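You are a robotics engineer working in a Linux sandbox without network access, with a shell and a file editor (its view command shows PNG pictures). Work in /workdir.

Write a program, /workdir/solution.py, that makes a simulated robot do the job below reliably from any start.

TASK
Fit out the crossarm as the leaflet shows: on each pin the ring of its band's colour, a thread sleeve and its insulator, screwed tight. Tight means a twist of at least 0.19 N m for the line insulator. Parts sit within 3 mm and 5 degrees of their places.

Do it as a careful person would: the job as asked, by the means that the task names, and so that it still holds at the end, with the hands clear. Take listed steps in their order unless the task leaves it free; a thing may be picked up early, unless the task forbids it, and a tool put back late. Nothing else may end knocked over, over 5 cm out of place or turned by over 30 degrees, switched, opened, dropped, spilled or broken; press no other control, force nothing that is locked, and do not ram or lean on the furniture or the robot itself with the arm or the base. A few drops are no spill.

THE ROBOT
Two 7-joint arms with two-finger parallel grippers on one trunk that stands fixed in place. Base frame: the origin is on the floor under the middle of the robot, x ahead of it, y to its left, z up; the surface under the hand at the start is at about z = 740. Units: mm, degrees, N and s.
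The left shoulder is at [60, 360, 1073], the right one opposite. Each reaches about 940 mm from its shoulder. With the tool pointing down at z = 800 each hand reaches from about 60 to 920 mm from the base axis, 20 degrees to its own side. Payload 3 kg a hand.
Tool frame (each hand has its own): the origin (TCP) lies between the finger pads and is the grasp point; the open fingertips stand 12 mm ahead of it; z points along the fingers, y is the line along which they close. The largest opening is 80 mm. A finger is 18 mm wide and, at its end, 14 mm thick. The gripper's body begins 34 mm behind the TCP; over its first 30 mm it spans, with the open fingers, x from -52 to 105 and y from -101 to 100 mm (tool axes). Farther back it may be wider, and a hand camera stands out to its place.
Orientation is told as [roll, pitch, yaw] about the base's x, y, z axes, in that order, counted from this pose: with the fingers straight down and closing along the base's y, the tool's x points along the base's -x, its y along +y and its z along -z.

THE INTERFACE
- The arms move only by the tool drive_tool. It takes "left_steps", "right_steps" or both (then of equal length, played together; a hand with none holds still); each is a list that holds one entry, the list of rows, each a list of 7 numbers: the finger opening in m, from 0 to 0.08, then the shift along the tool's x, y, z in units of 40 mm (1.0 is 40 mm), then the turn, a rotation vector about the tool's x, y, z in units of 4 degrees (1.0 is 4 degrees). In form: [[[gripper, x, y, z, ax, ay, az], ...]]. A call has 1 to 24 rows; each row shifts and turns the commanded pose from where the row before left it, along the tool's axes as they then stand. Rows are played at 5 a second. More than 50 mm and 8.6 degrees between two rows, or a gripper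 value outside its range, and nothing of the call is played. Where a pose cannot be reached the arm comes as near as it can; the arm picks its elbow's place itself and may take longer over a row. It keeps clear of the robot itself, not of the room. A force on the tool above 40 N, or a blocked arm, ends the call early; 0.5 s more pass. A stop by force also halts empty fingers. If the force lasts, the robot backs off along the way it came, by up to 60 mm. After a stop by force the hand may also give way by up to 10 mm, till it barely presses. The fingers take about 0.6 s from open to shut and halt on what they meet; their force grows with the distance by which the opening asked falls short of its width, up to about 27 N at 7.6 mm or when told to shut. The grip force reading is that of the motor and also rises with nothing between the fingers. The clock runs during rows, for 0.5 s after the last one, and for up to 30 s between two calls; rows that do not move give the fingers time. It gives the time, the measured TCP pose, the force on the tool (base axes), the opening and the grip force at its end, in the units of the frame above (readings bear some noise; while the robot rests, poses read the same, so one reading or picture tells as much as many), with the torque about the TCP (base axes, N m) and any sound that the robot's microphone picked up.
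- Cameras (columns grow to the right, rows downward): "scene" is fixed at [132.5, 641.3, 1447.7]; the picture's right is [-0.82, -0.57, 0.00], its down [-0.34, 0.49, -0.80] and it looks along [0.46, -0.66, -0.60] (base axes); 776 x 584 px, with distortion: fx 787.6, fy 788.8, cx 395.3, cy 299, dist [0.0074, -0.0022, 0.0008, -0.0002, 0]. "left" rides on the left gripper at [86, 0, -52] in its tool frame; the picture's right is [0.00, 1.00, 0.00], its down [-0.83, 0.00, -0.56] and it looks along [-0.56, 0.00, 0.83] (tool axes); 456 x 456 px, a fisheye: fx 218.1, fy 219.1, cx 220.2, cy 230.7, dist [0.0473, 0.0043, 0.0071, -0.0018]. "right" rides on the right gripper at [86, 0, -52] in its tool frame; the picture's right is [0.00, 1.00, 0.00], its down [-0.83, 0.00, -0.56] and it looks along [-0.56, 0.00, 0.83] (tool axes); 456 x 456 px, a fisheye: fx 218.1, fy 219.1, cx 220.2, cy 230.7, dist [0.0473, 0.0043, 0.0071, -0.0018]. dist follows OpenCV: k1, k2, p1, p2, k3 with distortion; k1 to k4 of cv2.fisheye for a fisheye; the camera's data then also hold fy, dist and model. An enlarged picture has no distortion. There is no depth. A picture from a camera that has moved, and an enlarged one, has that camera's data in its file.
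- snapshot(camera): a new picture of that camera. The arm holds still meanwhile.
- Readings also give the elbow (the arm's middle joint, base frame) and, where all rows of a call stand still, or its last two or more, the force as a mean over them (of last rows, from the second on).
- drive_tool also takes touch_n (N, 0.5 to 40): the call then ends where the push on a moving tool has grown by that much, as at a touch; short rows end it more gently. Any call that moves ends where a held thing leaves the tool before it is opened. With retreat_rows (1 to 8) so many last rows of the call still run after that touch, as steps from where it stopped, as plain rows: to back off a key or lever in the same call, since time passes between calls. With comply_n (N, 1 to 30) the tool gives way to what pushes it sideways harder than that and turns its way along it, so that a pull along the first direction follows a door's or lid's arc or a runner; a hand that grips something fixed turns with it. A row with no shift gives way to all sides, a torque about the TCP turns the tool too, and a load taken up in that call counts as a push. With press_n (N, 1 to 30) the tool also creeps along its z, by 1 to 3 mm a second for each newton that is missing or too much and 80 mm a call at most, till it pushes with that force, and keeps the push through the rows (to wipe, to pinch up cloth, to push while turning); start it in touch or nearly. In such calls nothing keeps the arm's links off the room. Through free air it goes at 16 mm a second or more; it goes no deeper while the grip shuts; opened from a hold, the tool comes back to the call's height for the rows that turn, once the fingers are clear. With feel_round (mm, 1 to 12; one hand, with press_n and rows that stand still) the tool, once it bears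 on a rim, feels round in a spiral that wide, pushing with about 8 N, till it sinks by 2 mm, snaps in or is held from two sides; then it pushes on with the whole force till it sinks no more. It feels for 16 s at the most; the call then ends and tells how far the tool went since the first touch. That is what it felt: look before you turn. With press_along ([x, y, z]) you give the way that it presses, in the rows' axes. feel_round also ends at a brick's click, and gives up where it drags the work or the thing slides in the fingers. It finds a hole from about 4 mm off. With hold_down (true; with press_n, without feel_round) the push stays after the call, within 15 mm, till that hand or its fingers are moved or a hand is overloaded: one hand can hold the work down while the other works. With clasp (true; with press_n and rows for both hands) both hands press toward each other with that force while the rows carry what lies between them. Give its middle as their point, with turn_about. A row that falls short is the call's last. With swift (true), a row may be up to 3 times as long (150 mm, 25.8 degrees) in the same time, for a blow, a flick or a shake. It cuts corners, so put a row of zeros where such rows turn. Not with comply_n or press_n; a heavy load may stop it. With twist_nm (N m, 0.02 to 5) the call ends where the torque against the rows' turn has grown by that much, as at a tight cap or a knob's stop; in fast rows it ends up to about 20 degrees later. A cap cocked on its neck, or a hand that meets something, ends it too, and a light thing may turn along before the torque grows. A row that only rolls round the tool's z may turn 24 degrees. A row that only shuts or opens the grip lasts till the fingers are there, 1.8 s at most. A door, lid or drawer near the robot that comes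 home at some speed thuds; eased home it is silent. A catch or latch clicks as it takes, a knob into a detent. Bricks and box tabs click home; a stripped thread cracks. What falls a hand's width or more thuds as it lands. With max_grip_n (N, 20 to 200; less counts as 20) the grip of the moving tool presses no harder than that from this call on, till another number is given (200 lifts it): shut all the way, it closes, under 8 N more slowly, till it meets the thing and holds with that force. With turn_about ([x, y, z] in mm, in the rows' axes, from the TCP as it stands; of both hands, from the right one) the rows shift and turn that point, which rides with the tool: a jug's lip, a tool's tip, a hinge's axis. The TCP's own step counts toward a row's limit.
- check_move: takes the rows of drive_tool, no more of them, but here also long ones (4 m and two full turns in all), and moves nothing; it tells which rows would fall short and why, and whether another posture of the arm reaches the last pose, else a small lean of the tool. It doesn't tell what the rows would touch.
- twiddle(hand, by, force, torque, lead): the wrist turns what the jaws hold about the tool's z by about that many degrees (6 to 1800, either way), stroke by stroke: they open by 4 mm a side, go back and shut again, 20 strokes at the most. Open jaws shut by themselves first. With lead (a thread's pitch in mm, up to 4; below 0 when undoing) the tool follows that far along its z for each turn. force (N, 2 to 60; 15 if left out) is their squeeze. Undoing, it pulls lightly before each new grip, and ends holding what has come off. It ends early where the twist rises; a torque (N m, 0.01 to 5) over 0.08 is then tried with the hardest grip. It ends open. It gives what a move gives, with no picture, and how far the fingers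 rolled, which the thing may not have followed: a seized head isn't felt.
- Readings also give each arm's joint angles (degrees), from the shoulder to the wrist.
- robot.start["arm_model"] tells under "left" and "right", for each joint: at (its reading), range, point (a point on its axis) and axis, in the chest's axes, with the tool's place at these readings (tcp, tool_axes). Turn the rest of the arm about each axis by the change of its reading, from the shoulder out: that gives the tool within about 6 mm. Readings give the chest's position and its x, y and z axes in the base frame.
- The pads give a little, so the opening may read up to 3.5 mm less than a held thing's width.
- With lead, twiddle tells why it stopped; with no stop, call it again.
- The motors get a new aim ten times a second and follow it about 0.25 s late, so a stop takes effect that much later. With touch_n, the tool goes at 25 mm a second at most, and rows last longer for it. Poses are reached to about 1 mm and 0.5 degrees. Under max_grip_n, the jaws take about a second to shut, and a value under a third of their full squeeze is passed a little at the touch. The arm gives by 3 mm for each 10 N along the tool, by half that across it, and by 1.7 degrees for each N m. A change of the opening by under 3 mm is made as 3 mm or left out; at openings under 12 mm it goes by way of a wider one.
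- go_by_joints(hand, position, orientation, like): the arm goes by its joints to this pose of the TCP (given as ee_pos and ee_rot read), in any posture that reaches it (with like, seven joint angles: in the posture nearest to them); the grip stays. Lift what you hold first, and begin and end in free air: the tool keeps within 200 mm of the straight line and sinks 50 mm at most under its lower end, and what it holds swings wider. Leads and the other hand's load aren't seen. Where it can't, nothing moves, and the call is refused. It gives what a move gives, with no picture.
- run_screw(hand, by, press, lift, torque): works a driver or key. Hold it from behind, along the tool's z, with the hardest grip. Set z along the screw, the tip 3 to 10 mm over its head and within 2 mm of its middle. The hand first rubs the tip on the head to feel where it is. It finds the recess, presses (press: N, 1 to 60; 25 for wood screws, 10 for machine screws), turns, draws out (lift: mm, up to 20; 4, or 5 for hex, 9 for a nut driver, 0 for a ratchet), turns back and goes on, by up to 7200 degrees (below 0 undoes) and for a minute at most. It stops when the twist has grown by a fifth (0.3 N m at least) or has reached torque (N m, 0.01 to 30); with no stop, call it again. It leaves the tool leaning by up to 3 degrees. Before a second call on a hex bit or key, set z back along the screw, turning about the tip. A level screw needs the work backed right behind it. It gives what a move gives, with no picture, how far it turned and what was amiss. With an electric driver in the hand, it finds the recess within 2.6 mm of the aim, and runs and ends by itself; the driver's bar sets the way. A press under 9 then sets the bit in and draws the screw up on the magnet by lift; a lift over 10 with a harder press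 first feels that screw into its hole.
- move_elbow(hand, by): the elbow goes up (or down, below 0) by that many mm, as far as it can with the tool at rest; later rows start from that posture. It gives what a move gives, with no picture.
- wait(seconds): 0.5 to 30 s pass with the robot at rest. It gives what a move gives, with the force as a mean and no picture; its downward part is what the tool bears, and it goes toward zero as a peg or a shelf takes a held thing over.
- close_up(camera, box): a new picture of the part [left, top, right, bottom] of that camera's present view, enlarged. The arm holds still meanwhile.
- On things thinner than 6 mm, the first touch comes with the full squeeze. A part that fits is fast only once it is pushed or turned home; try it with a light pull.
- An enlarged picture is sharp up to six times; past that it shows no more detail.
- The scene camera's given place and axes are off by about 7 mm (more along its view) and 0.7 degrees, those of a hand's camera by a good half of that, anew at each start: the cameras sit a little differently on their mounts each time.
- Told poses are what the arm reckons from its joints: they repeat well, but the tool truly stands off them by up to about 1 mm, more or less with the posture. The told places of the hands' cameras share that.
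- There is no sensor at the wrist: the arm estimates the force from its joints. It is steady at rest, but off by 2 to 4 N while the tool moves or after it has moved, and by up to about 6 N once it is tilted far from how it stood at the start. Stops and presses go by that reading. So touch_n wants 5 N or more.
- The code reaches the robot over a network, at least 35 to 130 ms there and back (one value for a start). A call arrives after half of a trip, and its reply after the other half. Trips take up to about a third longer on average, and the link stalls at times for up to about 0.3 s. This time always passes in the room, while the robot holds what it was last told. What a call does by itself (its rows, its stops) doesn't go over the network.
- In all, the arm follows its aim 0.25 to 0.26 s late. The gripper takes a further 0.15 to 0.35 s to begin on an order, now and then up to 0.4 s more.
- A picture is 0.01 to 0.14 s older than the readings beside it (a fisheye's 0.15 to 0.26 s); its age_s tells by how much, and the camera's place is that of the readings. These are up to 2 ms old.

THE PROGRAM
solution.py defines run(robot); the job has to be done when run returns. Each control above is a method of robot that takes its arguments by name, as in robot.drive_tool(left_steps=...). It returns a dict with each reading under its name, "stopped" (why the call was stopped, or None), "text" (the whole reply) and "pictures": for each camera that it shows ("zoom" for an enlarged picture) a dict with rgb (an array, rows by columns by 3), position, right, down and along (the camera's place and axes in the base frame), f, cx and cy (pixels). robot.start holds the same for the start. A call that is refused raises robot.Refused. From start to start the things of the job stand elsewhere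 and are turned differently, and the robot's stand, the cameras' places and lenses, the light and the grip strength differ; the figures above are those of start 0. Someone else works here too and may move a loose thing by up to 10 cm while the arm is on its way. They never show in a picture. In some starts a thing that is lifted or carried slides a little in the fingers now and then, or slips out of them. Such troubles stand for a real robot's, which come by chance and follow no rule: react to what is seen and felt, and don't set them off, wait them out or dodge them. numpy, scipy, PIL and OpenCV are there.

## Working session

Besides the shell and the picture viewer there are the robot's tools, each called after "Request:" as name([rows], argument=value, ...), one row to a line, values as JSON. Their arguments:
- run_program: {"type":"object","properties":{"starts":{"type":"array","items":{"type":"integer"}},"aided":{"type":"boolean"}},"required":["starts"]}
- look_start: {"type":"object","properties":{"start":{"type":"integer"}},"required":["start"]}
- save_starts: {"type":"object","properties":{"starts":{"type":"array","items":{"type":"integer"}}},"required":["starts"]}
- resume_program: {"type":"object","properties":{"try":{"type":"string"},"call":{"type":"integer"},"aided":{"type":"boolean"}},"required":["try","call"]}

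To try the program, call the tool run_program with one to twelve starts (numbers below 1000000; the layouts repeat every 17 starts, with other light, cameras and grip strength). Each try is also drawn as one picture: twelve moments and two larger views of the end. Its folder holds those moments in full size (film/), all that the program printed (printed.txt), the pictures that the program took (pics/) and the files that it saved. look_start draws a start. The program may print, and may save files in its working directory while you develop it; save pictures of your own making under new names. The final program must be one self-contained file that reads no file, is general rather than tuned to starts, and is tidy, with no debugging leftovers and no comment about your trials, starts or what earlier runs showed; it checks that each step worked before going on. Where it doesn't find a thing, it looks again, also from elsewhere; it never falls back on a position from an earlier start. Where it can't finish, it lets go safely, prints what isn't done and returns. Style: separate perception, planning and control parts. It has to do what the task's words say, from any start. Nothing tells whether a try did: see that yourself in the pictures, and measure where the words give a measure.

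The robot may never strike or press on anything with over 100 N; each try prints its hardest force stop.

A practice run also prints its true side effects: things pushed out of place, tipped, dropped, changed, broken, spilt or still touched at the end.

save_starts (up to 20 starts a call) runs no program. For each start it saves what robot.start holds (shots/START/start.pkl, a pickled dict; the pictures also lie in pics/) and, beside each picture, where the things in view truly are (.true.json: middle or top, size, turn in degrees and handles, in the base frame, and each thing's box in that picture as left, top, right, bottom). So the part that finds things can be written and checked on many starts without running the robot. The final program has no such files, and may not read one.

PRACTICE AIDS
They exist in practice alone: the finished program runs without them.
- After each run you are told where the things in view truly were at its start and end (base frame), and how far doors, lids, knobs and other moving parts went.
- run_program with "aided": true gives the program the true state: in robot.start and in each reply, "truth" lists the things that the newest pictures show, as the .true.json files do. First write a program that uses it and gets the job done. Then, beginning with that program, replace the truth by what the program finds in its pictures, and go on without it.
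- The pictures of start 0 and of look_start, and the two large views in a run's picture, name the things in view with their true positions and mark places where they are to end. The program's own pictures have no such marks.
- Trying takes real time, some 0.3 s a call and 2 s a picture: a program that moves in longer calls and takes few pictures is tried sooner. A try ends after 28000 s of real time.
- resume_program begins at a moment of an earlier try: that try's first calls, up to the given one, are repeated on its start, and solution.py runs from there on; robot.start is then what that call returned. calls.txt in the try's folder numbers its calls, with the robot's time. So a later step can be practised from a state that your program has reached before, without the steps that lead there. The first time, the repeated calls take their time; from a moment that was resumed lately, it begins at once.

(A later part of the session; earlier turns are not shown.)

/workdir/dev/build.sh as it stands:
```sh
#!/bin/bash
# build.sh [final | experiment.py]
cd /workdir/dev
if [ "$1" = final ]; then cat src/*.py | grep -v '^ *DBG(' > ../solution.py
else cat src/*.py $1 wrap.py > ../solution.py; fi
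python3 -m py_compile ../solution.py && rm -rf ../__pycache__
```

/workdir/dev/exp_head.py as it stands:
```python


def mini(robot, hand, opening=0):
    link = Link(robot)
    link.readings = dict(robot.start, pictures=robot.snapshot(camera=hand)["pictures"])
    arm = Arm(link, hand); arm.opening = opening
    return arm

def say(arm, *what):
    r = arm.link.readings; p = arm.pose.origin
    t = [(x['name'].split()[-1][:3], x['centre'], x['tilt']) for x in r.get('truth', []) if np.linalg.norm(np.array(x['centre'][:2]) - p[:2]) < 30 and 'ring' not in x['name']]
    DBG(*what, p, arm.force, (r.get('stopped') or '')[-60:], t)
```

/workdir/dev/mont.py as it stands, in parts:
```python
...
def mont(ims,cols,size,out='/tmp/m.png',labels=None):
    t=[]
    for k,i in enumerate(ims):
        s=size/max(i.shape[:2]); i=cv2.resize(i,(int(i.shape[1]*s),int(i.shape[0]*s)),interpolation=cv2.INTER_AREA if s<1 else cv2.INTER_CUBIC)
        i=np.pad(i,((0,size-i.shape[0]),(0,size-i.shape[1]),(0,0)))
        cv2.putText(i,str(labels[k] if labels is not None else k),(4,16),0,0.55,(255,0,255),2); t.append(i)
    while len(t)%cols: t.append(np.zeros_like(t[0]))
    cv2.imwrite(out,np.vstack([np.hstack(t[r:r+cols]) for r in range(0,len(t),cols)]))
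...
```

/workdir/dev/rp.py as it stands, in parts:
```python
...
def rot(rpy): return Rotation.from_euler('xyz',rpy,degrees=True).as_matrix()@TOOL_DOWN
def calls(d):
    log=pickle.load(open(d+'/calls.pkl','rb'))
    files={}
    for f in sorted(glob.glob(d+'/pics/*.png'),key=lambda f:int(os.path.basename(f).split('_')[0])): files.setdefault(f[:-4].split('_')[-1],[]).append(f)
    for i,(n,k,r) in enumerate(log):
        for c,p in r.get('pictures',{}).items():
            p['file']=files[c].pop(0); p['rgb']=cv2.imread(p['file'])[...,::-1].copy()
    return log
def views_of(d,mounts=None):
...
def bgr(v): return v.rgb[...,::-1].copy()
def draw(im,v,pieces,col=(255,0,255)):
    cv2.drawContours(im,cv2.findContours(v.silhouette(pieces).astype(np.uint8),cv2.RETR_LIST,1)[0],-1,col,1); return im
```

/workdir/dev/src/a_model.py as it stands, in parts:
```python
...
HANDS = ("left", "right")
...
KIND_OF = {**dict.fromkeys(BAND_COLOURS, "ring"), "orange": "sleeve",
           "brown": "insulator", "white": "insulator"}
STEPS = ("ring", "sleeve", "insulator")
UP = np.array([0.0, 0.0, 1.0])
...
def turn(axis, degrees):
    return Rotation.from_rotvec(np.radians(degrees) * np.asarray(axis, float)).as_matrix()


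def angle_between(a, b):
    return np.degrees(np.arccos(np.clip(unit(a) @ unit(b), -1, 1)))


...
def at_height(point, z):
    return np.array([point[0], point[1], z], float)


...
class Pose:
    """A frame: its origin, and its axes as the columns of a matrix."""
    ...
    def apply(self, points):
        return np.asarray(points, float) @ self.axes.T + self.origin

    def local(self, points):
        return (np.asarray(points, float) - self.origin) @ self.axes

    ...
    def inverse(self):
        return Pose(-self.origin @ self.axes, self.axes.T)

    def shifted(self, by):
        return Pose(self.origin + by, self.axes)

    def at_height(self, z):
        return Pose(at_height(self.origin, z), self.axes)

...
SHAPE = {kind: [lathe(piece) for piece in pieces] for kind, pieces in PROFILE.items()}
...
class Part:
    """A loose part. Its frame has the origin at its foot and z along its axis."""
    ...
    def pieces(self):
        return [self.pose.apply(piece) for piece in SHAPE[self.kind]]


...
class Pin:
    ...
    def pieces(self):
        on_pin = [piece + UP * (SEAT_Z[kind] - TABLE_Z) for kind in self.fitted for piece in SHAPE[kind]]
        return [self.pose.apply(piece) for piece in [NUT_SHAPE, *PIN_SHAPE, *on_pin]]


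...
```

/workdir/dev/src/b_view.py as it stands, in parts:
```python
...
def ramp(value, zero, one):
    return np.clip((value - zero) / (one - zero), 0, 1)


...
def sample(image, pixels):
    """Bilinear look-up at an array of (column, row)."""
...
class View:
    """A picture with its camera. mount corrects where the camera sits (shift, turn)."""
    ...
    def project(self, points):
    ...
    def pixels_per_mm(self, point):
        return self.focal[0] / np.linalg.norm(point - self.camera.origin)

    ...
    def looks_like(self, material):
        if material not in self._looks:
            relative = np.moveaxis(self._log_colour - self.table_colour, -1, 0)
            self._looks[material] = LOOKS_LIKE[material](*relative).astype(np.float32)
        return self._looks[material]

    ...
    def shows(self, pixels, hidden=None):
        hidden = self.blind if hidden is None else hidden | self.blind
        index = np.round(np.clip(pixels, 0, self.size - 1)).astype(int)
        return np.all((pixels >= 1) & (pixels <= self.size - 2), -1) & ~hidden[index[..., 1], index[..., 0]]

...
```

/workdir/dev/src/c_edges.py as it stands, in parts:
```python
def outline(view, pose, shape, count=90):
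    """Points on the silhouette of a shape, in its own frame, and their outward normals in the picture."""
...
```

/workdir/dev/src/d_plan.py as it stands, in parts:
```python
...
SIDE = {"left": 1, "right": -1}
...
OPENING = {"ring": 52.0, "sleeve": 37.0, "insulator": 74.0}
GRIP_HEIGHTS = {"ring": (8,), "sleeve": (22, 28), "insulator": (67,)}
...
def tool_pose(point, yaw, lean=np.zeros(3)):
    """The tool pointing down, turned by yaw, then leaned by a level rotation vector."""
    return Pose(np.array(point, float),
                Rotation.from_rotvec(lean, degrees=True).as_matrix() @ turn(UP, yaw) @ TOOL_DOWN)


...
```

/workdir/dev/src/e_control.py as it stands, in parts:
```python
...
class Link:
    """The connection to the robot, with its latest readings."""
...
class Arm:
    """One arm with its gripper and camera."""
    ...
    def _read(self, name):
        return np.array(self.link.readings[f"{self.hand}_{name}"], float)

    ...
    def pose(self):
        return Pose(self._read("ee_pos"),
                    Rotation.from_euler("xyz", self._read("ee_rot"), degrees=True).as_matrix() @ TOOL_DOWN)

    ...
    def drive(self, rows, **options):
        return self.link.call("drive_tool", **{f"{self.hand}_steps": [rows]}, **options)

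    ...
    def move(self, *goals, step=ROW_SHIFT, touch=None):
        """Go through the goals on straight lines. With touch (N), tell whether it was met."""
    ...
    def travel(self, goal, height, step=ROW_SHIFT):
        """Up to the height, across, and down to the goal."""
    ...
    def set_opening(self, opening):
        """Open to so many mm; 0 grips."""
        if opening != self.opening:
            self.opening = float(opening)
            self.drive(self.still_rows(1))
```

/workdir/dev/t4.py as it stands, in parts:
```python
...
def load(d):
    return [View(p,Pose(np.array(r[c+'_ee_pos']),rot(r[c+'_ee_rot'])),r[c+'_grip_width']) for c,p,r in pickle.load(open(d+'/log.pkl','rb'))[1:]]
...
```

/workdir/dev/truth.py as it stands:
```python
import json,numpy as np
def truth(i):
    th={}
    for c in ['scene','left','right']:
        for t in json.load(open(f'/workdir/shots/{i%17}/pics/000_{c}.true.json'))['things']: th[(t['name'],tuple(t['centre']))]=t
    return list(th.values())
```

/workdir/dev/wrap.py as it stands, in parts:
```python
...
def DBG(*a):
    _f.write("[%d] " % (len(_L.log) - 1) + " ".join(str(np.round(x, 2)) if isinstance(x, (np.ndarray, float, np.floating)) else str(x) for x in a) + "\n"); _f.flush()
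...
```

```bash
cd /workdir/dev; cat exp_head.py > exp_tight.py; cat >> exp_tight.py <<'E'
def run(robot):
    arm = mini(robot, "right", 60)
    def turned():
        p = arm.pose.origin
        return [{k: v for k, v in x.items() if k in ('turn_deg', 'turn', 'turned', 'yaw')} or list(x) for x in arm.link.readings['truth'] if np.linalg.norm(np.array(x['centre'][:2]) - p[:2]) < 30 and 'insul' in x['name']]
    def roll(a, n, tag):
        for k in range(n):
            arm.drive([[arm.opening / 1000, 0, 0, 0, 0, 0, a / 4]])
            DBG(tag, arm._read("ee_rot")[2], arm.twist, turned())
    roll(-2, 2, "free ccw"); roll(2, 2, "free cw")
    arm.set_opening(0)
    roll(1, 6, "cw"); roll(-2, 3, "back"); roll(-3, 10, "ccw")
E
./build.sh exp_tight.py
```

```text
(no output)
```

Request:
resume_program(try="runs/017_start3", call=243, aided=true)

```text
start 3: the program ran to its end; ended at 684 s after 25 calls; force stops 0; side effects: arm insulator2 is still touched; picture: runs/020_start3/film.png
truly, at the start (base frame, mm): phase ring middle [349.0, -50.0, 748.0], turned 82.0 degrees; thread sleeve middle [653.0, -2.0, 755.0], turned 82.0 degrees; phase ring middle [525.0, 51.0, 748.0], turned -30.0 degrees; thread sleeve middle [639.0, 80.0, 755.0], turned -18.0 degrees; phase ring middle [467.0, 117.0, 748.0], turned -26.0 degrees; thread sleeve middle [417.0, -34.0, 755.0], turned -6.0 degrees; phase ring middle [472.0, -34.0, 748.0], turned 144.0 degrees; thread sleeve middle [483.0, -141.0, 755.0], turned 44.0 degrees; line insulator middle [662.0, 443.0, 782.0], turned -108.0 degrees; line insulator middle [687.0, -107.0, 782.0], turned -86.0 degrees; line insulator middle [687.0, -317.0, 782.0], turned -90.0 degrees; line insulator middle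 [695.0, 294.0, 782.0], turned 92.0 degrees; leaflet middle [852.0, 17.0, 873.0], turned -88.0 degrees
truly, at the end (base frame, mm): phase ring middle [570.0, 370.0, 806.0], turned 166.0 degrees; thread sleeve middle [571.0, 170.0, 867.0], turned 113.0 degrees; phase ring middle [570.0, 170.0, 806.0], turned -97.0 degrees; phase ring middle [570.0, -30.0, 806.0], turned -95.0 degrees; thread sleeve middle [570.0, -29.0, 867.0], turned -31.0 degrees; phase ring middle [570.0, -230.0, 806.0], turned -179.0 degrees; thread sleeve middle [571.0, -230.0, 867.0], turned 89.0 degrees; line insulator middle [571.0, 370.0, 865.0], turned -97.0 degrees; line insulator middle [570.0, 170.0, 866.0], turned 3.0 degrees; line insulator middle [687.0, -317.0, 782.0], turned -90.0 degrees; line insulator middle [695.0, 294.0, 782.0], turned 92.0 degrees; leaflet middle [852.0, 17.0, 873.0], turned -88.0 degrees
```

```bash
cd /workdir/runs; cut -c1-160 020_start3/debug.txt
```

```text
[2] free ccw 149.5 0.1 [{'yaw': -30.0}]
[3] free ccw 151.3 0.14 [{'yaw': -30.0}]
[4] free cw 149.8 0.02 [{'yaw': -30.0}]
[5] free cw 147.5 -0.18 [{'yaw': -30.0}]
[7] cw 147.2 0.22 [{'yaw': -30.0}]
[8] cw 146.1 0.17 [{'yaw': -31.0}]
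[9] cw 145.2 0.13 [{'yaw': -32.0}]
[10] cw 144.6 0.23 [{'yaw': -33.0}]
[11] cw 143.5 0.46 [{'yaw': -33.0}]
[12] cw 142.2 0.62 [{'yaw': -33.0}]
[13] back 142.7 -0.33 [{'yaw': -32.0}]
[14] back 145.0 -0.36 [{'yaw': -30.0}]
[15] back 147.0 -0.22 [{'yaw': -28.0}]
[16] ccw 150.0 -0.35 [{'yaw': -25.0}]
[17] ccw 152.9 -0.2 [{'yaw': -22.0}]
[18] ccw 156.3 -0.18 [{'yaw': -19.0}]
[19] ccw 159.3 -0.11 [{'yaw': -16.0}]
[20] ccw 162.4 -0.03 [{'yaw': -12.0}]
[21] ccw 165.3 -0.02 [{'yaw': -10.0}]
[22] ccw 168.5 0.1 [{'yaw': -6.0}]
[23] ccw 171.7 0.06 [{'yaw': -3.0}]
[24] ccw 174.3 0.18 [{'yaw': -1.0}]
[25] ccw 177.4 0.1 [{'yaw': 3.0}]
```

```bash
cd /workdir/dev; cat > t21.py <<'E'
import pickle,sys,numpy as np,glob
for d in sorted(glob.glob('/workdir/runs/'+sys.argv[1]+'_start*')):
    log=pickle.load(open(d+'/calls.pkl','rb'))
    def ins(i,p):
        return [x for x in log[i][2].get('truth',[]) if 'insul' in x['name'] and np.linalg.norm(np.array(x['centre'][:2])-p[:2])<30]
    out=[]
    for i,(n,k,r) in enumerate(log):
        if n=='twiddle' and log[i-1][0]!='twiddle':
            j=i
            while log[j+1][0]=='twiddle': j+=1
            p=np.array(r[k['hand']+'_ee_pos'])
            a,b=ins(i-1,p),ins(j,p)
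            if a and b: out.append((k['hand'][0],a[0]['centre'][2],b[0]['centre'][2],(a[0]['yaw']-b[0]['yaw']+180)%360-180,j-i+1))
    print(d[-10:],out)
E
python3 t21.py 017
```

```text
017_start0 [('l', 878.0, 866.0, -1.0, 2), ('r', 878.0, 866.0, -4.0, 2), ('l', 878.0, 866.0, -4.0, 2), ('r', 878.0, 866.0, -4.0, 2)]
017_start1 [('l', 878.0, 866.0, -3.0, 2), ('l', 878.0, 866.0, 0.0, 2), ('r', 878.0, 866.0, -3.0, 2)]
017_start2 [('l', 878.0, 866.0, 0.0, 1), ('r', 865.0, 865.0, -26.0, 3), ('r', 878.0, 866.0, 0.0, 2), ('r', 865.0, 865.0, 2.0, 3)]
017_start3 [('l', 865.0, 865.0, -30.0, 3), ('r', 878.0, 866.0, -3.0, 2), ('r', 878.0, 866.0, -1.0, 2), ('r', 878.0, 866.0, -1.0, 2)]
017_start4 [('l', 878.0, 866.0, -3.0, 2), ('l', 878.0, 866.0, 0.0, 2), ('r', 878.0, 866.0, -3.0, 2), ('l', 878.0, 866.0, -3.0, 2)]
017_start5 [('l', 878.0, 866.0, -1.0, 2), ('r', 878.0, 866.0, -1.0, 2), ('r', 878.0, 866.0, -2.0, 1), ('r', 878.0, 866.0, -3.0, 2)]
```

```bash
cd /workdir/dev; cat >> rp.py <<'E'
import re
def mounts_of(d):
    t=open(d+'/debug.txt').read()
    ms=re.findall(r'calibrate \[([^\]]*)\]',t)
    ms=[np.array(m.split(),float)[:6] for m in ms]
    return {'right':ms[0],'left':ms[-1]}
def dbg(d,key):
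    return [(int(l[1:l.index(']')]),l.strip()) for l in open(d+'/debug.txt') if l.startswith('[') and l.split(' ',1)[1].startswith(key)]
E
cat > t22.py <<'E'
from rp import *
ims=[]
for d in ['/workdir/runs/017_start2','/workdir/runs/017_start3']:
    V=views_of(d,mounts_of(d)); log=pickle.load(open(d+'/calls.pkl','rb'))
    for i,l in dbg(d,'hold brown')[:2]+dbg(d,'hold white')[-1:]:
        v=V[i]; t=min([x for x in log[i][2]['truth'] if 'insul' in x['name']],key=lambda x:np.linalg.norm(x['centre']-v.tool.origin))
        p=Part('brown',Pose(at_height(v.tool.origin,t['centre'][2]-42.5)))
        im=bgr(v); 
        for pc in p.pieces(): draw(im,v,[pc])
        ims.append(im); print(i,l,t['centre'],v.tool.origin,v.rgb.shape)
mont(ims,3,520)
E
cat mont.py; python3 t22.py
```

```text
import sys,cv2,numpy as np,pickle
def mont(ims,cols,size,out='/tmp/m.png',labels=None):
    t=[]
    for k,i in enumerate(ims):
        s=size/max(i.shape[:2]); i=cv2.resize(i,(int(i.shape[1]*s),int(i.shape[0]*s)),interpolation=cv2.INTER_AREA if s<1 else cv2.INTER_CUBIC)
        i=np.pad(i,((0,size-i.shape[0]),(0,size-i.shape[1]),(0,0)))
        cv2.putText(i,str(labels[k] if labels is not None else k),(4,16),0,0.55,(255,0,255),2); t.append(i)
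    while len(t)%cols: t.append(np.zeros_like(t[0]))
    cv2.imwrite(out,np.vstack([np.hstack(t[r:r+cols]) for r in range(0,len(t),cols)]))
if __name__=='__main__':
    log=pickle.load(open(sys.argv[1]+'/log.pkl','rb')); ids=eval(sys.argv[2]) if sys.argv[2]!='all' else range(len(log))
    mont([log[i][1]['rgb'][...,::-1].copy() for i in ids],int(sys.argv[3]),int(sys.argv[4]),labels=list(ids))
210 [210] hold brown 0.49 [-0.1  -0.    1.59] [0. 0. 0.] 49.9 [620.0, 320.0, 937.0] [619.9 320.  960.8] (456, 456, 3)
241 [241] hold brown 0.73 [1.49 0.01 5.23] [0.17 0.   0.01] 49.9 [619.0, 120.0, 936.0] [619.2 119.2 960.4] (456, 456, 3)
314 [314] hold white 0.49 [-0.14  0.3  -1.62] [-0.  0.  0.] 49.0 [620.0, -280.0, 938.0] [ 619.3 -280.3  963.2] (456, 456, 3)
199 [199] hold brown 0.68 [-2.52 -0.5   1.57] [0. 0. 0.] 50.0 [570.0, 369.0, 937.0] [570.1 369.2 962.7] (456, 456, 3)
201 [201] hold brown 0.69 [ 0.04 -0.24  0.14] [0. 0. 0.] 50.0 [568.0, 371.0, 938.0] [568.  371.1 963.5] (456, 456, 3)
295 [295] hold white 0.43 [-0.1   0.19 -0.02] [-0. -0.  0.] 49.7 [570.0, -230.0, 936.0] [ 570.5 -229.5  960.2] (456, 456, 3)
```

View /tmp/m.png

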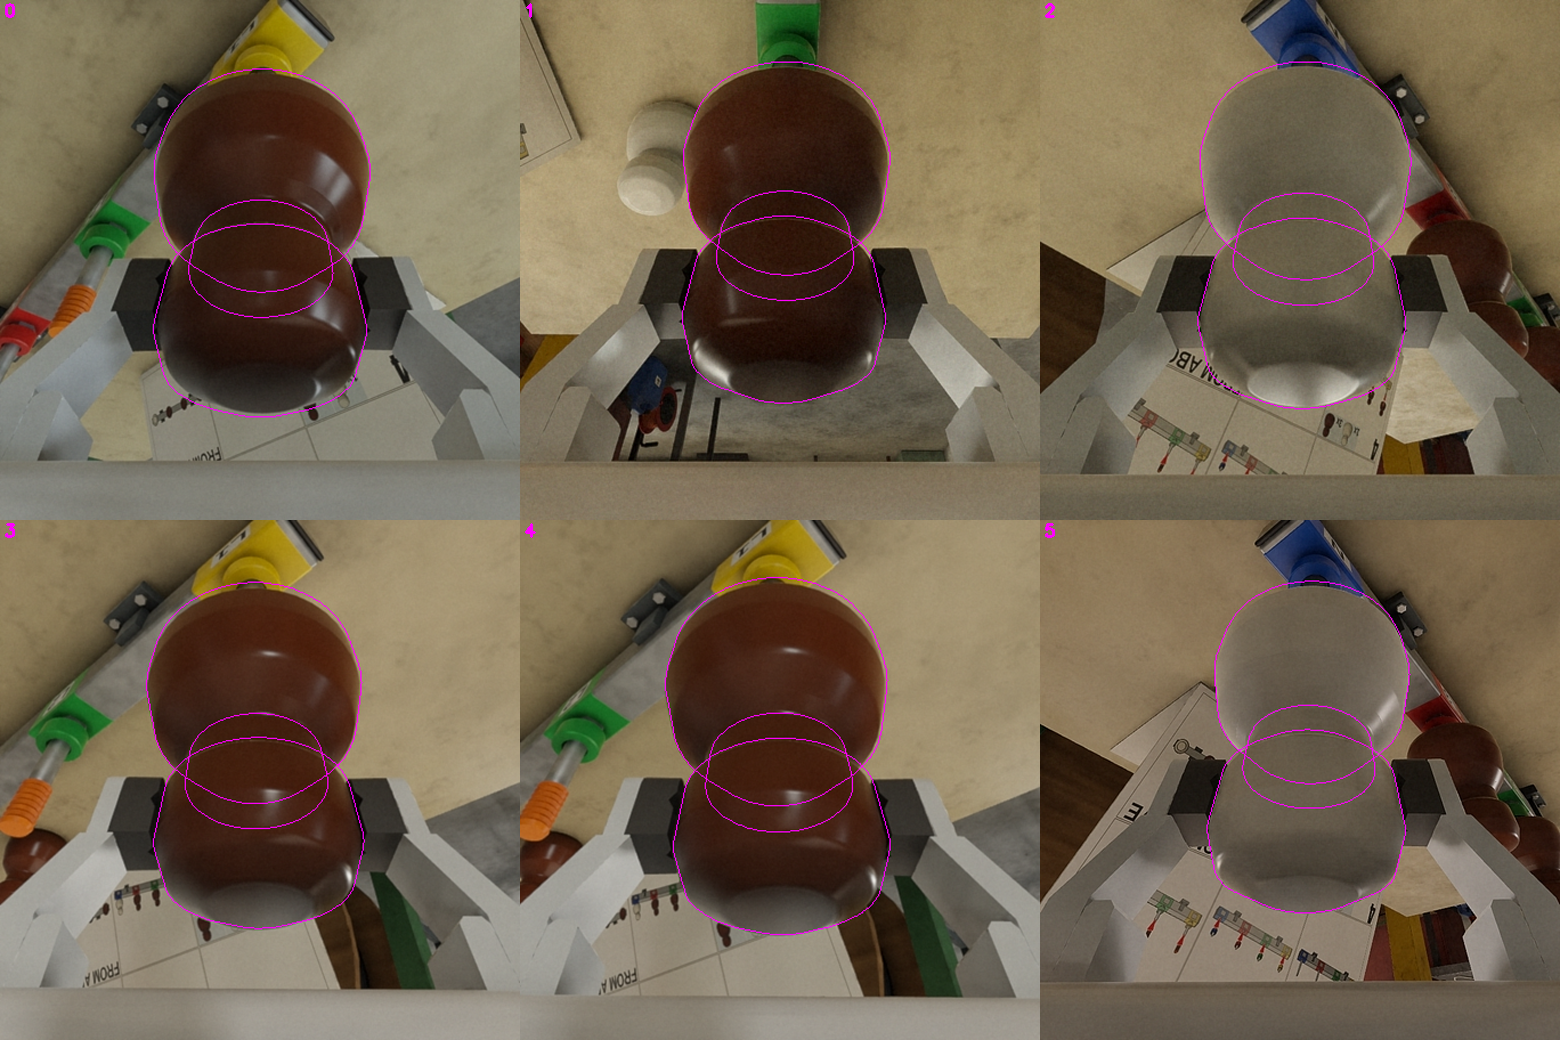

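```bash
cd /workdir/dev; cat > mk_holds.py <<'E'
# collect in-hand views with the hold as picked and the truth
from rp import *
out=[]
for d in sorted(glob.glob('/workdir/runs/%s_start*'%sys.argv[1])):
    V=views_of(d,mounts_of(d)); log=pickle.load(open(d+'/calls.pkl','rb'))
    ev=sorted(dbg(d,'pick')+dbg(d,'hold'),key=lambda e:e[0])
    for i,l in ev:
        w=l.split()
        if w[1]=='pick':
            r=log[i][2]; h=w[2]; tool=Pose(np.array(r[h+'_ee_pos']),rot(r[h+'_ee_rot'])); kind=KIND_OF[w[3]]
            t=min([x for x in r['truth'] if kind in x['name']],key=lambda x:np.linalg.norm(x['centre']-tool.origin))
            ex=[l2 for j,l2 in dbg(d,'examine ') if j<i][-1]
            mid=np.array(re.findall(r'\[([^\]]*)\]',ex)[2].split(),float)
            hold=tool.inverse()@Pose(at_height(mid,740)) if t['tilt']<5 else None
        elif hold is not None:
            v=V[i]; t=min([x for x in log[i][2]['truth'] if kind in x['name']],key=lambda x:np.linalg.norm(x['centre']-v.tool.origin))
            out.append(dict(run=d[-10:],call=i,colour=w[2],view=v,hold=hold,centre=np.array(t['centre']),tilt=t['tilt']))
pickle.dump([{**o,'view':(o['view'].picture,o['view'].tool.origin,o['view'].tool.axes,o['view'].opening,mounts_of('/workdir/runs/'+o['run'])[o['view'].hand],o['view'].table_colour),'hold':(o['hold'].origin,o['hold'].axes)} for o in out],open('holds_%s.pkl'%sys.argv[1],'wb'))
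print(len(out))
E
python3 mk_holds.py 017
cat >> rp.py <<'E'
def holds(name):
    for o in pickle.load(open('/workdir/dev/holds_%s.pkl'%name,'rb')):
        p,a,b,w,m,tc=o['view']; yield {**o,'view':View(p,Pose(a,b),w,m,tc),'hold':Pose(*o['hold'])}
E
cat > t23.py <<'E'
from rp import *
H=[h for h in holds('017') if h['colour']=='orange'][::3][:12]
ims=[]
for h in H:
    v=h['view']; im=bgr(v); draw(im,v,Part('orange',v.tool@h['hold']).pieces()); ims.append(im)
mont(ims,4,380)
E
python3 t23.py
```

```text
81
```

View /tmp/m.png

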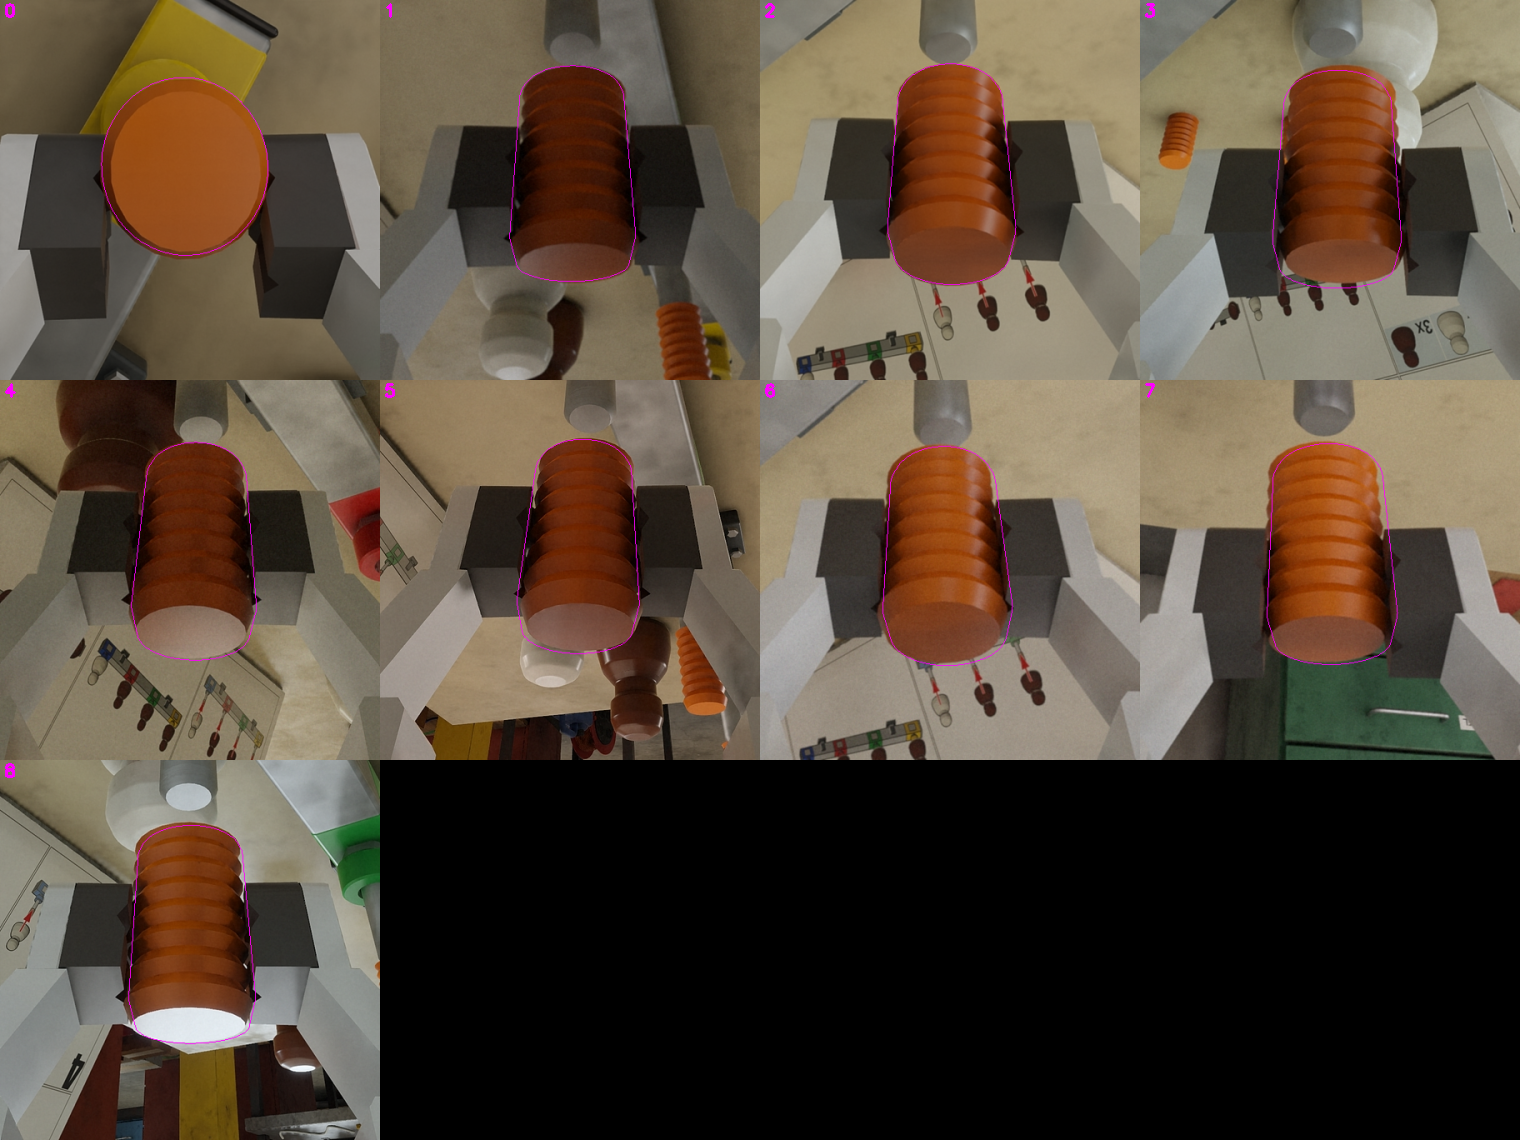

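```bash
cd /workdir/runs; grep -H TROUBLE 01[4-7]*/debug.txt | cut -c1-220; cd ../dev; cat > exp_slip.py <<'E'


def run(robot):
    link = Link(robot)
    arms = {h: Arm(link, h) for h in HANDS}
    r = robot.snapshot(camera="scene")
    truth = {t["name"] + str(i): t for i, t in enumerate(r["truth"])}
    things = [(next(k for k in STEPS if k in t["name"]), np.array(t["centre"])) for t in r["truth"] if any(k in t["name"] for k in STEPS)]
    def room(c): return min(np.linalg.norm(c[:2] - o[:2]) for _, o in things if o is not c)
    chosen = []
    for kind in STEPS:
        options = [c for k, c in things if k == kind and c[0] < 760]
        chosen.append((kind, max(options, key=lambda c: min(room(c), 120) + 0.5 * min(abs(c[0] - 620), 120))))
    for kind, c in chosen:
        hand = "left" if c[1] > 0 else "right"
        arm, other = arms[hand], arms["right" if hand == "left" else "left"]
        other.travel(tool_pose([450, 540 * SIDE[other.hand], 1100], 0), 1100)
        def rel():
            ts = [t for t in link.readings.get("truth", []) if kind in t["name"]]
            t = min(ts, key=lambda t: np.linalg.norm(t["centre"] - arm.pose.origin))
            return np.r_[arm.pose.local(np.array(t["centre"])).round(), t["tilt"]].tolist(), np.array(t["centre"])
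        arm.set_opening(OPENING[kind])
        for n in range(6):
            g = tool_pose(at_height(c, 740 + GRIP_HEIGHTS[kind][0] + (8 if kind == "ring" else 0)), 0 if c[0] > 620 else 0)
            g = tool_pose(g.origin, 180 * SIDE[hand] * -1 + 30 * SIDE[hand] if c[0] < 620 and False else -90 * SIDE[hand])
            try:
                arm.travel(g.at_height(900), 1000 if n == 0 else 900)
                if n == 0: robot.snapshot(camera=hand)
                if arm.move(g, step=10, touch=10): DBG("blocked", kind); arm.move(g.at_height(1000)); break
                arm.set_opening(0); out = [rel()[0]]
                for goal in (g.at_height(960), g.at_height(980).shifted([-100, 0, 0]), g.at_height(960), g.shifted(15 * UP)):
                    arm.move(goal); out.append(rel()[0])
                DBG(kind, out, arm.width)
                arm.move(g, step=5, touch=6)
            except Trouble as e:
                DBG(kind, "TROUBLE", str(e)[-50:], out, rel())
            arm.set_opening(OPENING[kind]); arm.move(arm.aim.at_height(max(arm.aim.origin[2], 900)))
            rr, c = rel()
            if rr[3] > 5: break
        arm.move(arm.aim.at_height(1050))
E
./build.sh exp_slip.py
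```

```text
014_start3/debug.txt:[222] TROUBLE blue sleeve the sleeve did not go onto the blue pin
014_start3/debug.txt:[297] TROUBLE blue sleeve no orange sleeve was found
014_start3/debug.txt:[369] TROUBLE blue sleeve no orange sleeve was found
014_start3/debug.txt:[441] TROUBLE blue sleeve no orange sleeve was found
014_start3/debug.txt:[513] TROUBLE blue sleeve no orange sleeve was found
014_start3/debug.txt:[585] TROUBLE blue sleeve no orange sleeve was found
014_start3/debug.txt:[657] TROUBLE blue sleeve no orange sleeve was found
014_start3/debug.txt:[729] TROUBLE blue sleeve no orange sleeve was found
014_start3/debug.txt:[766] TROUBLE green insulator the right arm fell short by 136 mm and 26 degrees
014_start3/debug.txt:[777] TROUBLE green insulator the right arm fell short by 115 mm and 10 degrees
014_start3/debug.txt:[779] TROUBLE green insulator the right arm fell short by 684 mm and 77 degrees
014_start3/debug.txt:[780] TROUBLE green insulator the right arm fell short by 682 mm and 76 degrees
014_start3/debug.txt:[781] TROUBLE green insulator the right arm fell short by 679 mm and 76 degrees
014_start3/debug.txt:[782] TROUBLE green insulator the right arm fell short by 676 mm and 76 degrees
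014_start3/debug.txt:[783] TROUBLE green insulator the right arm fell short by 674 mm and 76 degrees
014_start3/debug.txt:[784] TROUBLE green insulator the right arm fell short by 671 mm and 75 degrees
014_start3/debug.txt:[785] TROUBLE red insulator the right arm fell short by 670 mm and 75 degrees
014_start3/debug.txt:[786] TROUBLE red insulator the right arm fell short by 669 mm and 75 degrees
014_start3/debug.txt:[787] TROUBLE red insulator the right arm fell short by 668 mm and 75 degrees
014_start3/debug.txt:[788] TROUBLE red insulator the right arm fell short by 667 mm and 75 degrees
014_start3/debug.txt:[789] TROUBLE red insulator the right arm fell short by 666 mm and 75 degrees
014_start3/debug.txt:[790] TROUBLE red insulator the right arm fell short by 665 mm and 74 degrees
014_start3/debug.txt:[791] TROUBLE red insulator the right arm fell short by 665 mm and 74 degrees
014_start3/debug.txt:[815] TROUBLE red insulator there is no way to take the brown insulator
014_start5/debug.txt:[121] TROUBLE yellow sleeve the left arm was stopped: stopped in row 11 (left hand): the held thing left the tool; the commanded pose is now the measured one
014_start5/debug.txt:[184] TROUBLE red sleeve the sleeve did not go onto the red pin
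014_start5/debug.txt:[240] TROUBLE green insulator the left arm fell short by 407 mm and 92 degrees
014_start5/debug.txt:[243] TROUBLE green insulator the left arm fell short by 407 mm and 92 degrees
014_start5/debug.txt:[244] TROUBLE green insulator the left arm fell short by 407 mm and 92 degrees
014_start5/debug.txt:[245] TROUBLE green insulator the left arm fell short by 407 mm and 92 degrees
014_start5/debug.txt:[246] TROUBLE green insulator the left arm fell short by 407 mm and 92 degrees
014_start5/debug.txt:[247] TROUBLE green insulator the left arm fell short by 407 mm and 92 degrees
014_start5/debug.txt:[248] TROUBLE green insulator the left arm fell short by 407 mm and 92 degrees
014_start5/debug.txt:[249] TROUBLE green insulator the left arm fell short by 407 mm and 92 degrees
014_start5/debug.txt:[250] TROUBLE red insulator the left arm fell short by 407 mm and 92 degrees
014_start5/debug.txt:[251] TROUBLE red insulator the left arm fell short by 407 mm and 92 degrees
014_start5/debug.txt:[252] TROUBLE red insulator the left arm fell short by 407 mm and 92 degrees
014_start5/debug.txt:[253] TROUBLE red insulator the left arm fell short by 407 mm and 92 degrees
014_start5/debug.txt:[254] TROUBLE red insulator the left arm fell short by 407 mm and 92 degrees
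014_start5/debug.txt:[255] TROUBLE red insulator the left arm fell short by 407 mm and 92 degrees
014_start5/debug.txt:[256] TROUBLE red insulator the left arm fell short by 407 mm and 92 degrees
014_start5/debug.txt:[257] TROUBLE red insulator the left arm fell short by 407 mm and 92 degrees
014_start5/debug.txt:[258] TROUBLE blue insulator the left arm fell short by 407 mm and 92 degrees
014_start5/debug.txt:[259] TROUBLE blue insulator the left arm fell short by 407 mm and 92 degrees
014_start5/debug.txt:[260] TROUBLE blue insulator the left arm fell short by 407 mm and 92 degrees
014_start5/debug.txt:[261] TROUBLE blue insulator the left arm fell short by 407 mm and 92 degrees
014_start5/debug.txt:[262] TROUBLE blue insulator the left arm fell short by 407 mm and 92 degrees
014_start5/debug.txt:[263] TROUBLE blue insulator the left arm fell short by 407 mm and 92 degrees
014_start5/debug.txt:[264] TROUBLE blue insulator the left arm fell short by 407 mm and 92 degrees
014_start5/debug.txt:[265] TROUBLE blue insulator the left arm fell short by 407 mm and 92 degrees
017_start1/debug.txt:[83] TROUBLE green ring the fingers did not get the ring
017_start1/debug.txt:[87] TROUBLE green ring the green ring is no longer where it was
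017_start1/debug.txt:[146] TROUBLE yellow sleeve the left arm was stopped: stopped in row 7 (left hand): the held thing left the tool; the commanded pose is now the measured one
017_start1/debug.txt:[204] TROUBLE blue sleeve there is no way to take the orange sleeve
017_start1/debug.txt:[205] TROUBLE blue sleeve there is no way to take the orange sleeve
017_start1/debug.txt:[205] TROUBLE blue sleeve there is no way to take the orange sleeve
017_start1/debug.txt:[205] TROUBLE blue sleeve there is no way to take the orange sleeve
```

```bash
cd /workdir/dev; cat > t24.py <<'E'
from rp import *
def edge_support(view, colour, pixels, normals, scale, hidden=None):
    gap = max(0.6*scale, 1.5)
    inner, outer = sample(view.smooth, pixels-gap*normals), sample(view.smooth, pixels+gap*normals)
    step = np.linalg.norm(inner-outer,axis=-1)/(np.linalg.norm(inner+outer,axis=-1)/2+25)
    looks=view.looks_like(colour)
    beyond = sample(looks, pixels+2.5*gap*normals)
    within = sample(looks, pixels-3*scale*normals)
    vis = view.shows(pixels+2*gap*normals,hidden)&view.shows(pixels-2*gap*normals,hidden)
    sup=ramp(step,0.03,0.15)*(1-0.8*beyond)*(0.5+0.5*within)
    return (sup*vis).sum(-1)/(vis.sum(-1)+8)
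def held2(view,colour,expected,W):
    kind=KIND_OF[colour]; pose=view.tool@expected
    pts,nrm=outline(view,pose,SHAPE[kind],60)
    scale=view.pixels_per_mm(pose.apply(pts).mean(0))
    closing=view.tool.axes[:,1]; across=np.cross(UP,closing)
    T=np.array(list(itertools.product(np.arange(-3,15.1,1),np.arange(-6,6.1,1),(-0.8,0,0.8))))
    shifts=T@np.array([-UP,across,closing])
    best=(-9,)
    for sw in range(-30,31,3):
        p=view.tool@Pose(np.zeros(3),turn([0,1,0],sw))@expected
        pts,nrm=outline(view,p,SHAPE[kind],50)
        s=edge_support(view,colour,view.project(p.apply(pts)+shifts[:,None]),nrm,scale)
        pen=W*(np.sqrt((T[:,0]/6)**2+(T[:,1]/3)**2+(sw/8)**2))
        k=(s-pen).argmax()
        if s[k]-pen[k]>best[0]: best=(s[k]-pen[k],s[k],T[k],sw,p.shifted(shifts[k]))
    return best
if __name__=='__main__':
  rng=np.random.default_rng(0)
  for W in (0.08,):
   for mode in ('none','slide','across','swing'):
    res={}
    for h in holds('017'):
        v=h['view']; kind=KIND_OF[h['colour']]; e=h['hold']
        if mode=='slide': e=v.tool.inverse()@(v.tool@e).shifted(UP*rng.uniform(3,9))
        if mode=='across': e=e.shifted([rng.choice([-4,4]),0,0])
        if mode=='swing': e=Pose(np.zeros(3),turn([0,1,0],rng.choice([-12,12])))@e
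        t0=time.time(); b=held2(v,h['colour'],e,W); t0=time.time()-t0
        true=v.tool@h['hold']; d=b[4].origin-true.origin
        res.setdefault(kind,[]).append((np.hypot(*d[:2]),abs(d[2]),angle_between(b[4].axis,true.axis),b[1]))
    for k,r in res.items(): r=np.array(r); print(W,mode,k,len(r),'med',np.median(r,0),'p90',np.percentile(r,90,0)[:3],'max',r.max(0)[:3],'minq',r[:,3].min().round(2),round(t0,1))
E
timeout 570 python3 t24.py
```

```text
0.08 none ring 24 med [0.  0.  0.  0.8] p90 [0.8 1.  0. ] max [1.   1.02 3.  ] minq 0.66 0.2
0.08 none sleeve 27 med [0.8  0.   0.   0.61] p90 [1.28 1.   0.  ] max [1.28 1.   3.  ] minq 0.52 0.2
0.08 none insulator 30 med [1.28 0.91 0.   0.66] p90 [3.57 1.09 3.  ] max [4.95 5.68 6.  ] minq 0.32 0.2
0.08 slide ring 24 med [0.73 0.6  0.   0.79] p90 [1.28 1.03 3.  ] max [1.71 1.25 3.  ] minq 0.68 0.2
0.08 slide sleeve 27 med [1.   0.39 0.   0.63] p90 [1.91 2.18 3.  ] max [ 2.15  3.23 15.  ] minq 0.51 0.2
0.08 slide insulator 30 med [2.27 0.95 3.   0.71] p90 [4.38 4.95 6.  ] max [5.36 7.94 6.  ] minq 0.34 0.2
0.08 across ring 24 med [2.84 1.3  0.   0.8 ] p90 [3.9  2.55 3.  ] max [4.   3.72 3.  ] minq 0.66 0.2
0.08 across sleeve 27 med [1.84 1.21 3.   0.62] p90 [3.07 2.26 6.  ] max [ 3.18  3.96 15.  ] minq 0.52 0.2
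0.08 across insulator 30 med [3.   1.05 3.   0.66] p90 [3.93 4.05 6.  ] max [6.56 5.84 9.  ] minq 0.31 0.2
0.08 swing ring 24 med [1.85 1.03 3.   0.8 ] p90 [3.48 2.55 6.  ] max [4.69 3.15 9.  ] minq 0.67 0.2
0.08 swing sleeve 27 med [1.58 0.36 6.   0.62] p90 [2.62 1.07 9.  ] max [ 4.39  2.09 12.  ] minq 0.5 0.2
0.08 swing insulator 30 med [2.79 1.47 1.5  0.68] p90 [4.94 5.71 6.  ] max [5.1  8.48 6.  ] minq 0.32 0.2
```

```bash
cd /workdir/dev; cat > t25.py <<'E'
from rp import *
ims=[]
for d,key in [('/workdir/runs/017_start2','on pin insulator'),('/workdir/runs/017_start3','examine brown'),('/workdir/runs/017_start4','on pin insulator')]:
    V=views_of(d,mounts_of(d)); log=pickle.load(open(d+'/calls.pkl','rb'))
    for i,l in dbg(d,key)[:2]:
        v=V[i]; t=min([x for x in log[i][2]['truth'] if 'insul' in x['name']],key=lambda x:np.linalg.norm((x['centre']-v.tool.origin)[:2]))
        p=Part('brown',Pose(np.array(t['centre'])-42.3*UP))
        im=cv2.resize(np.clip(bgr(v)*1.4,0,255).astype(np.uint8),None,fx=2,fy=2,interpolation=cv2.INTER_CUBIC)
        pts,n=outline(v,p.pose,SHAPE['insulator'],60)
        for q in v.project(p.pose.apply(pts)): cv2.circle(im,tuple(np.round(q*2+0.5).astype(int).tolist()),1,(255,255,0),-1)
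        ims.append(im[60:-60,60:-60]); print(t)
mont(ims,3,600)
E
python3 t25.py | head -1
```

```text
{'name': 'line insulator', 'centre': [620.0, 320.0, 878.0], 'size': [80.0, 80.0, 85.0], 'yaw': 61.0, 'tilt': 0, 'foot_top_z': [835.0, 920.0]}
```

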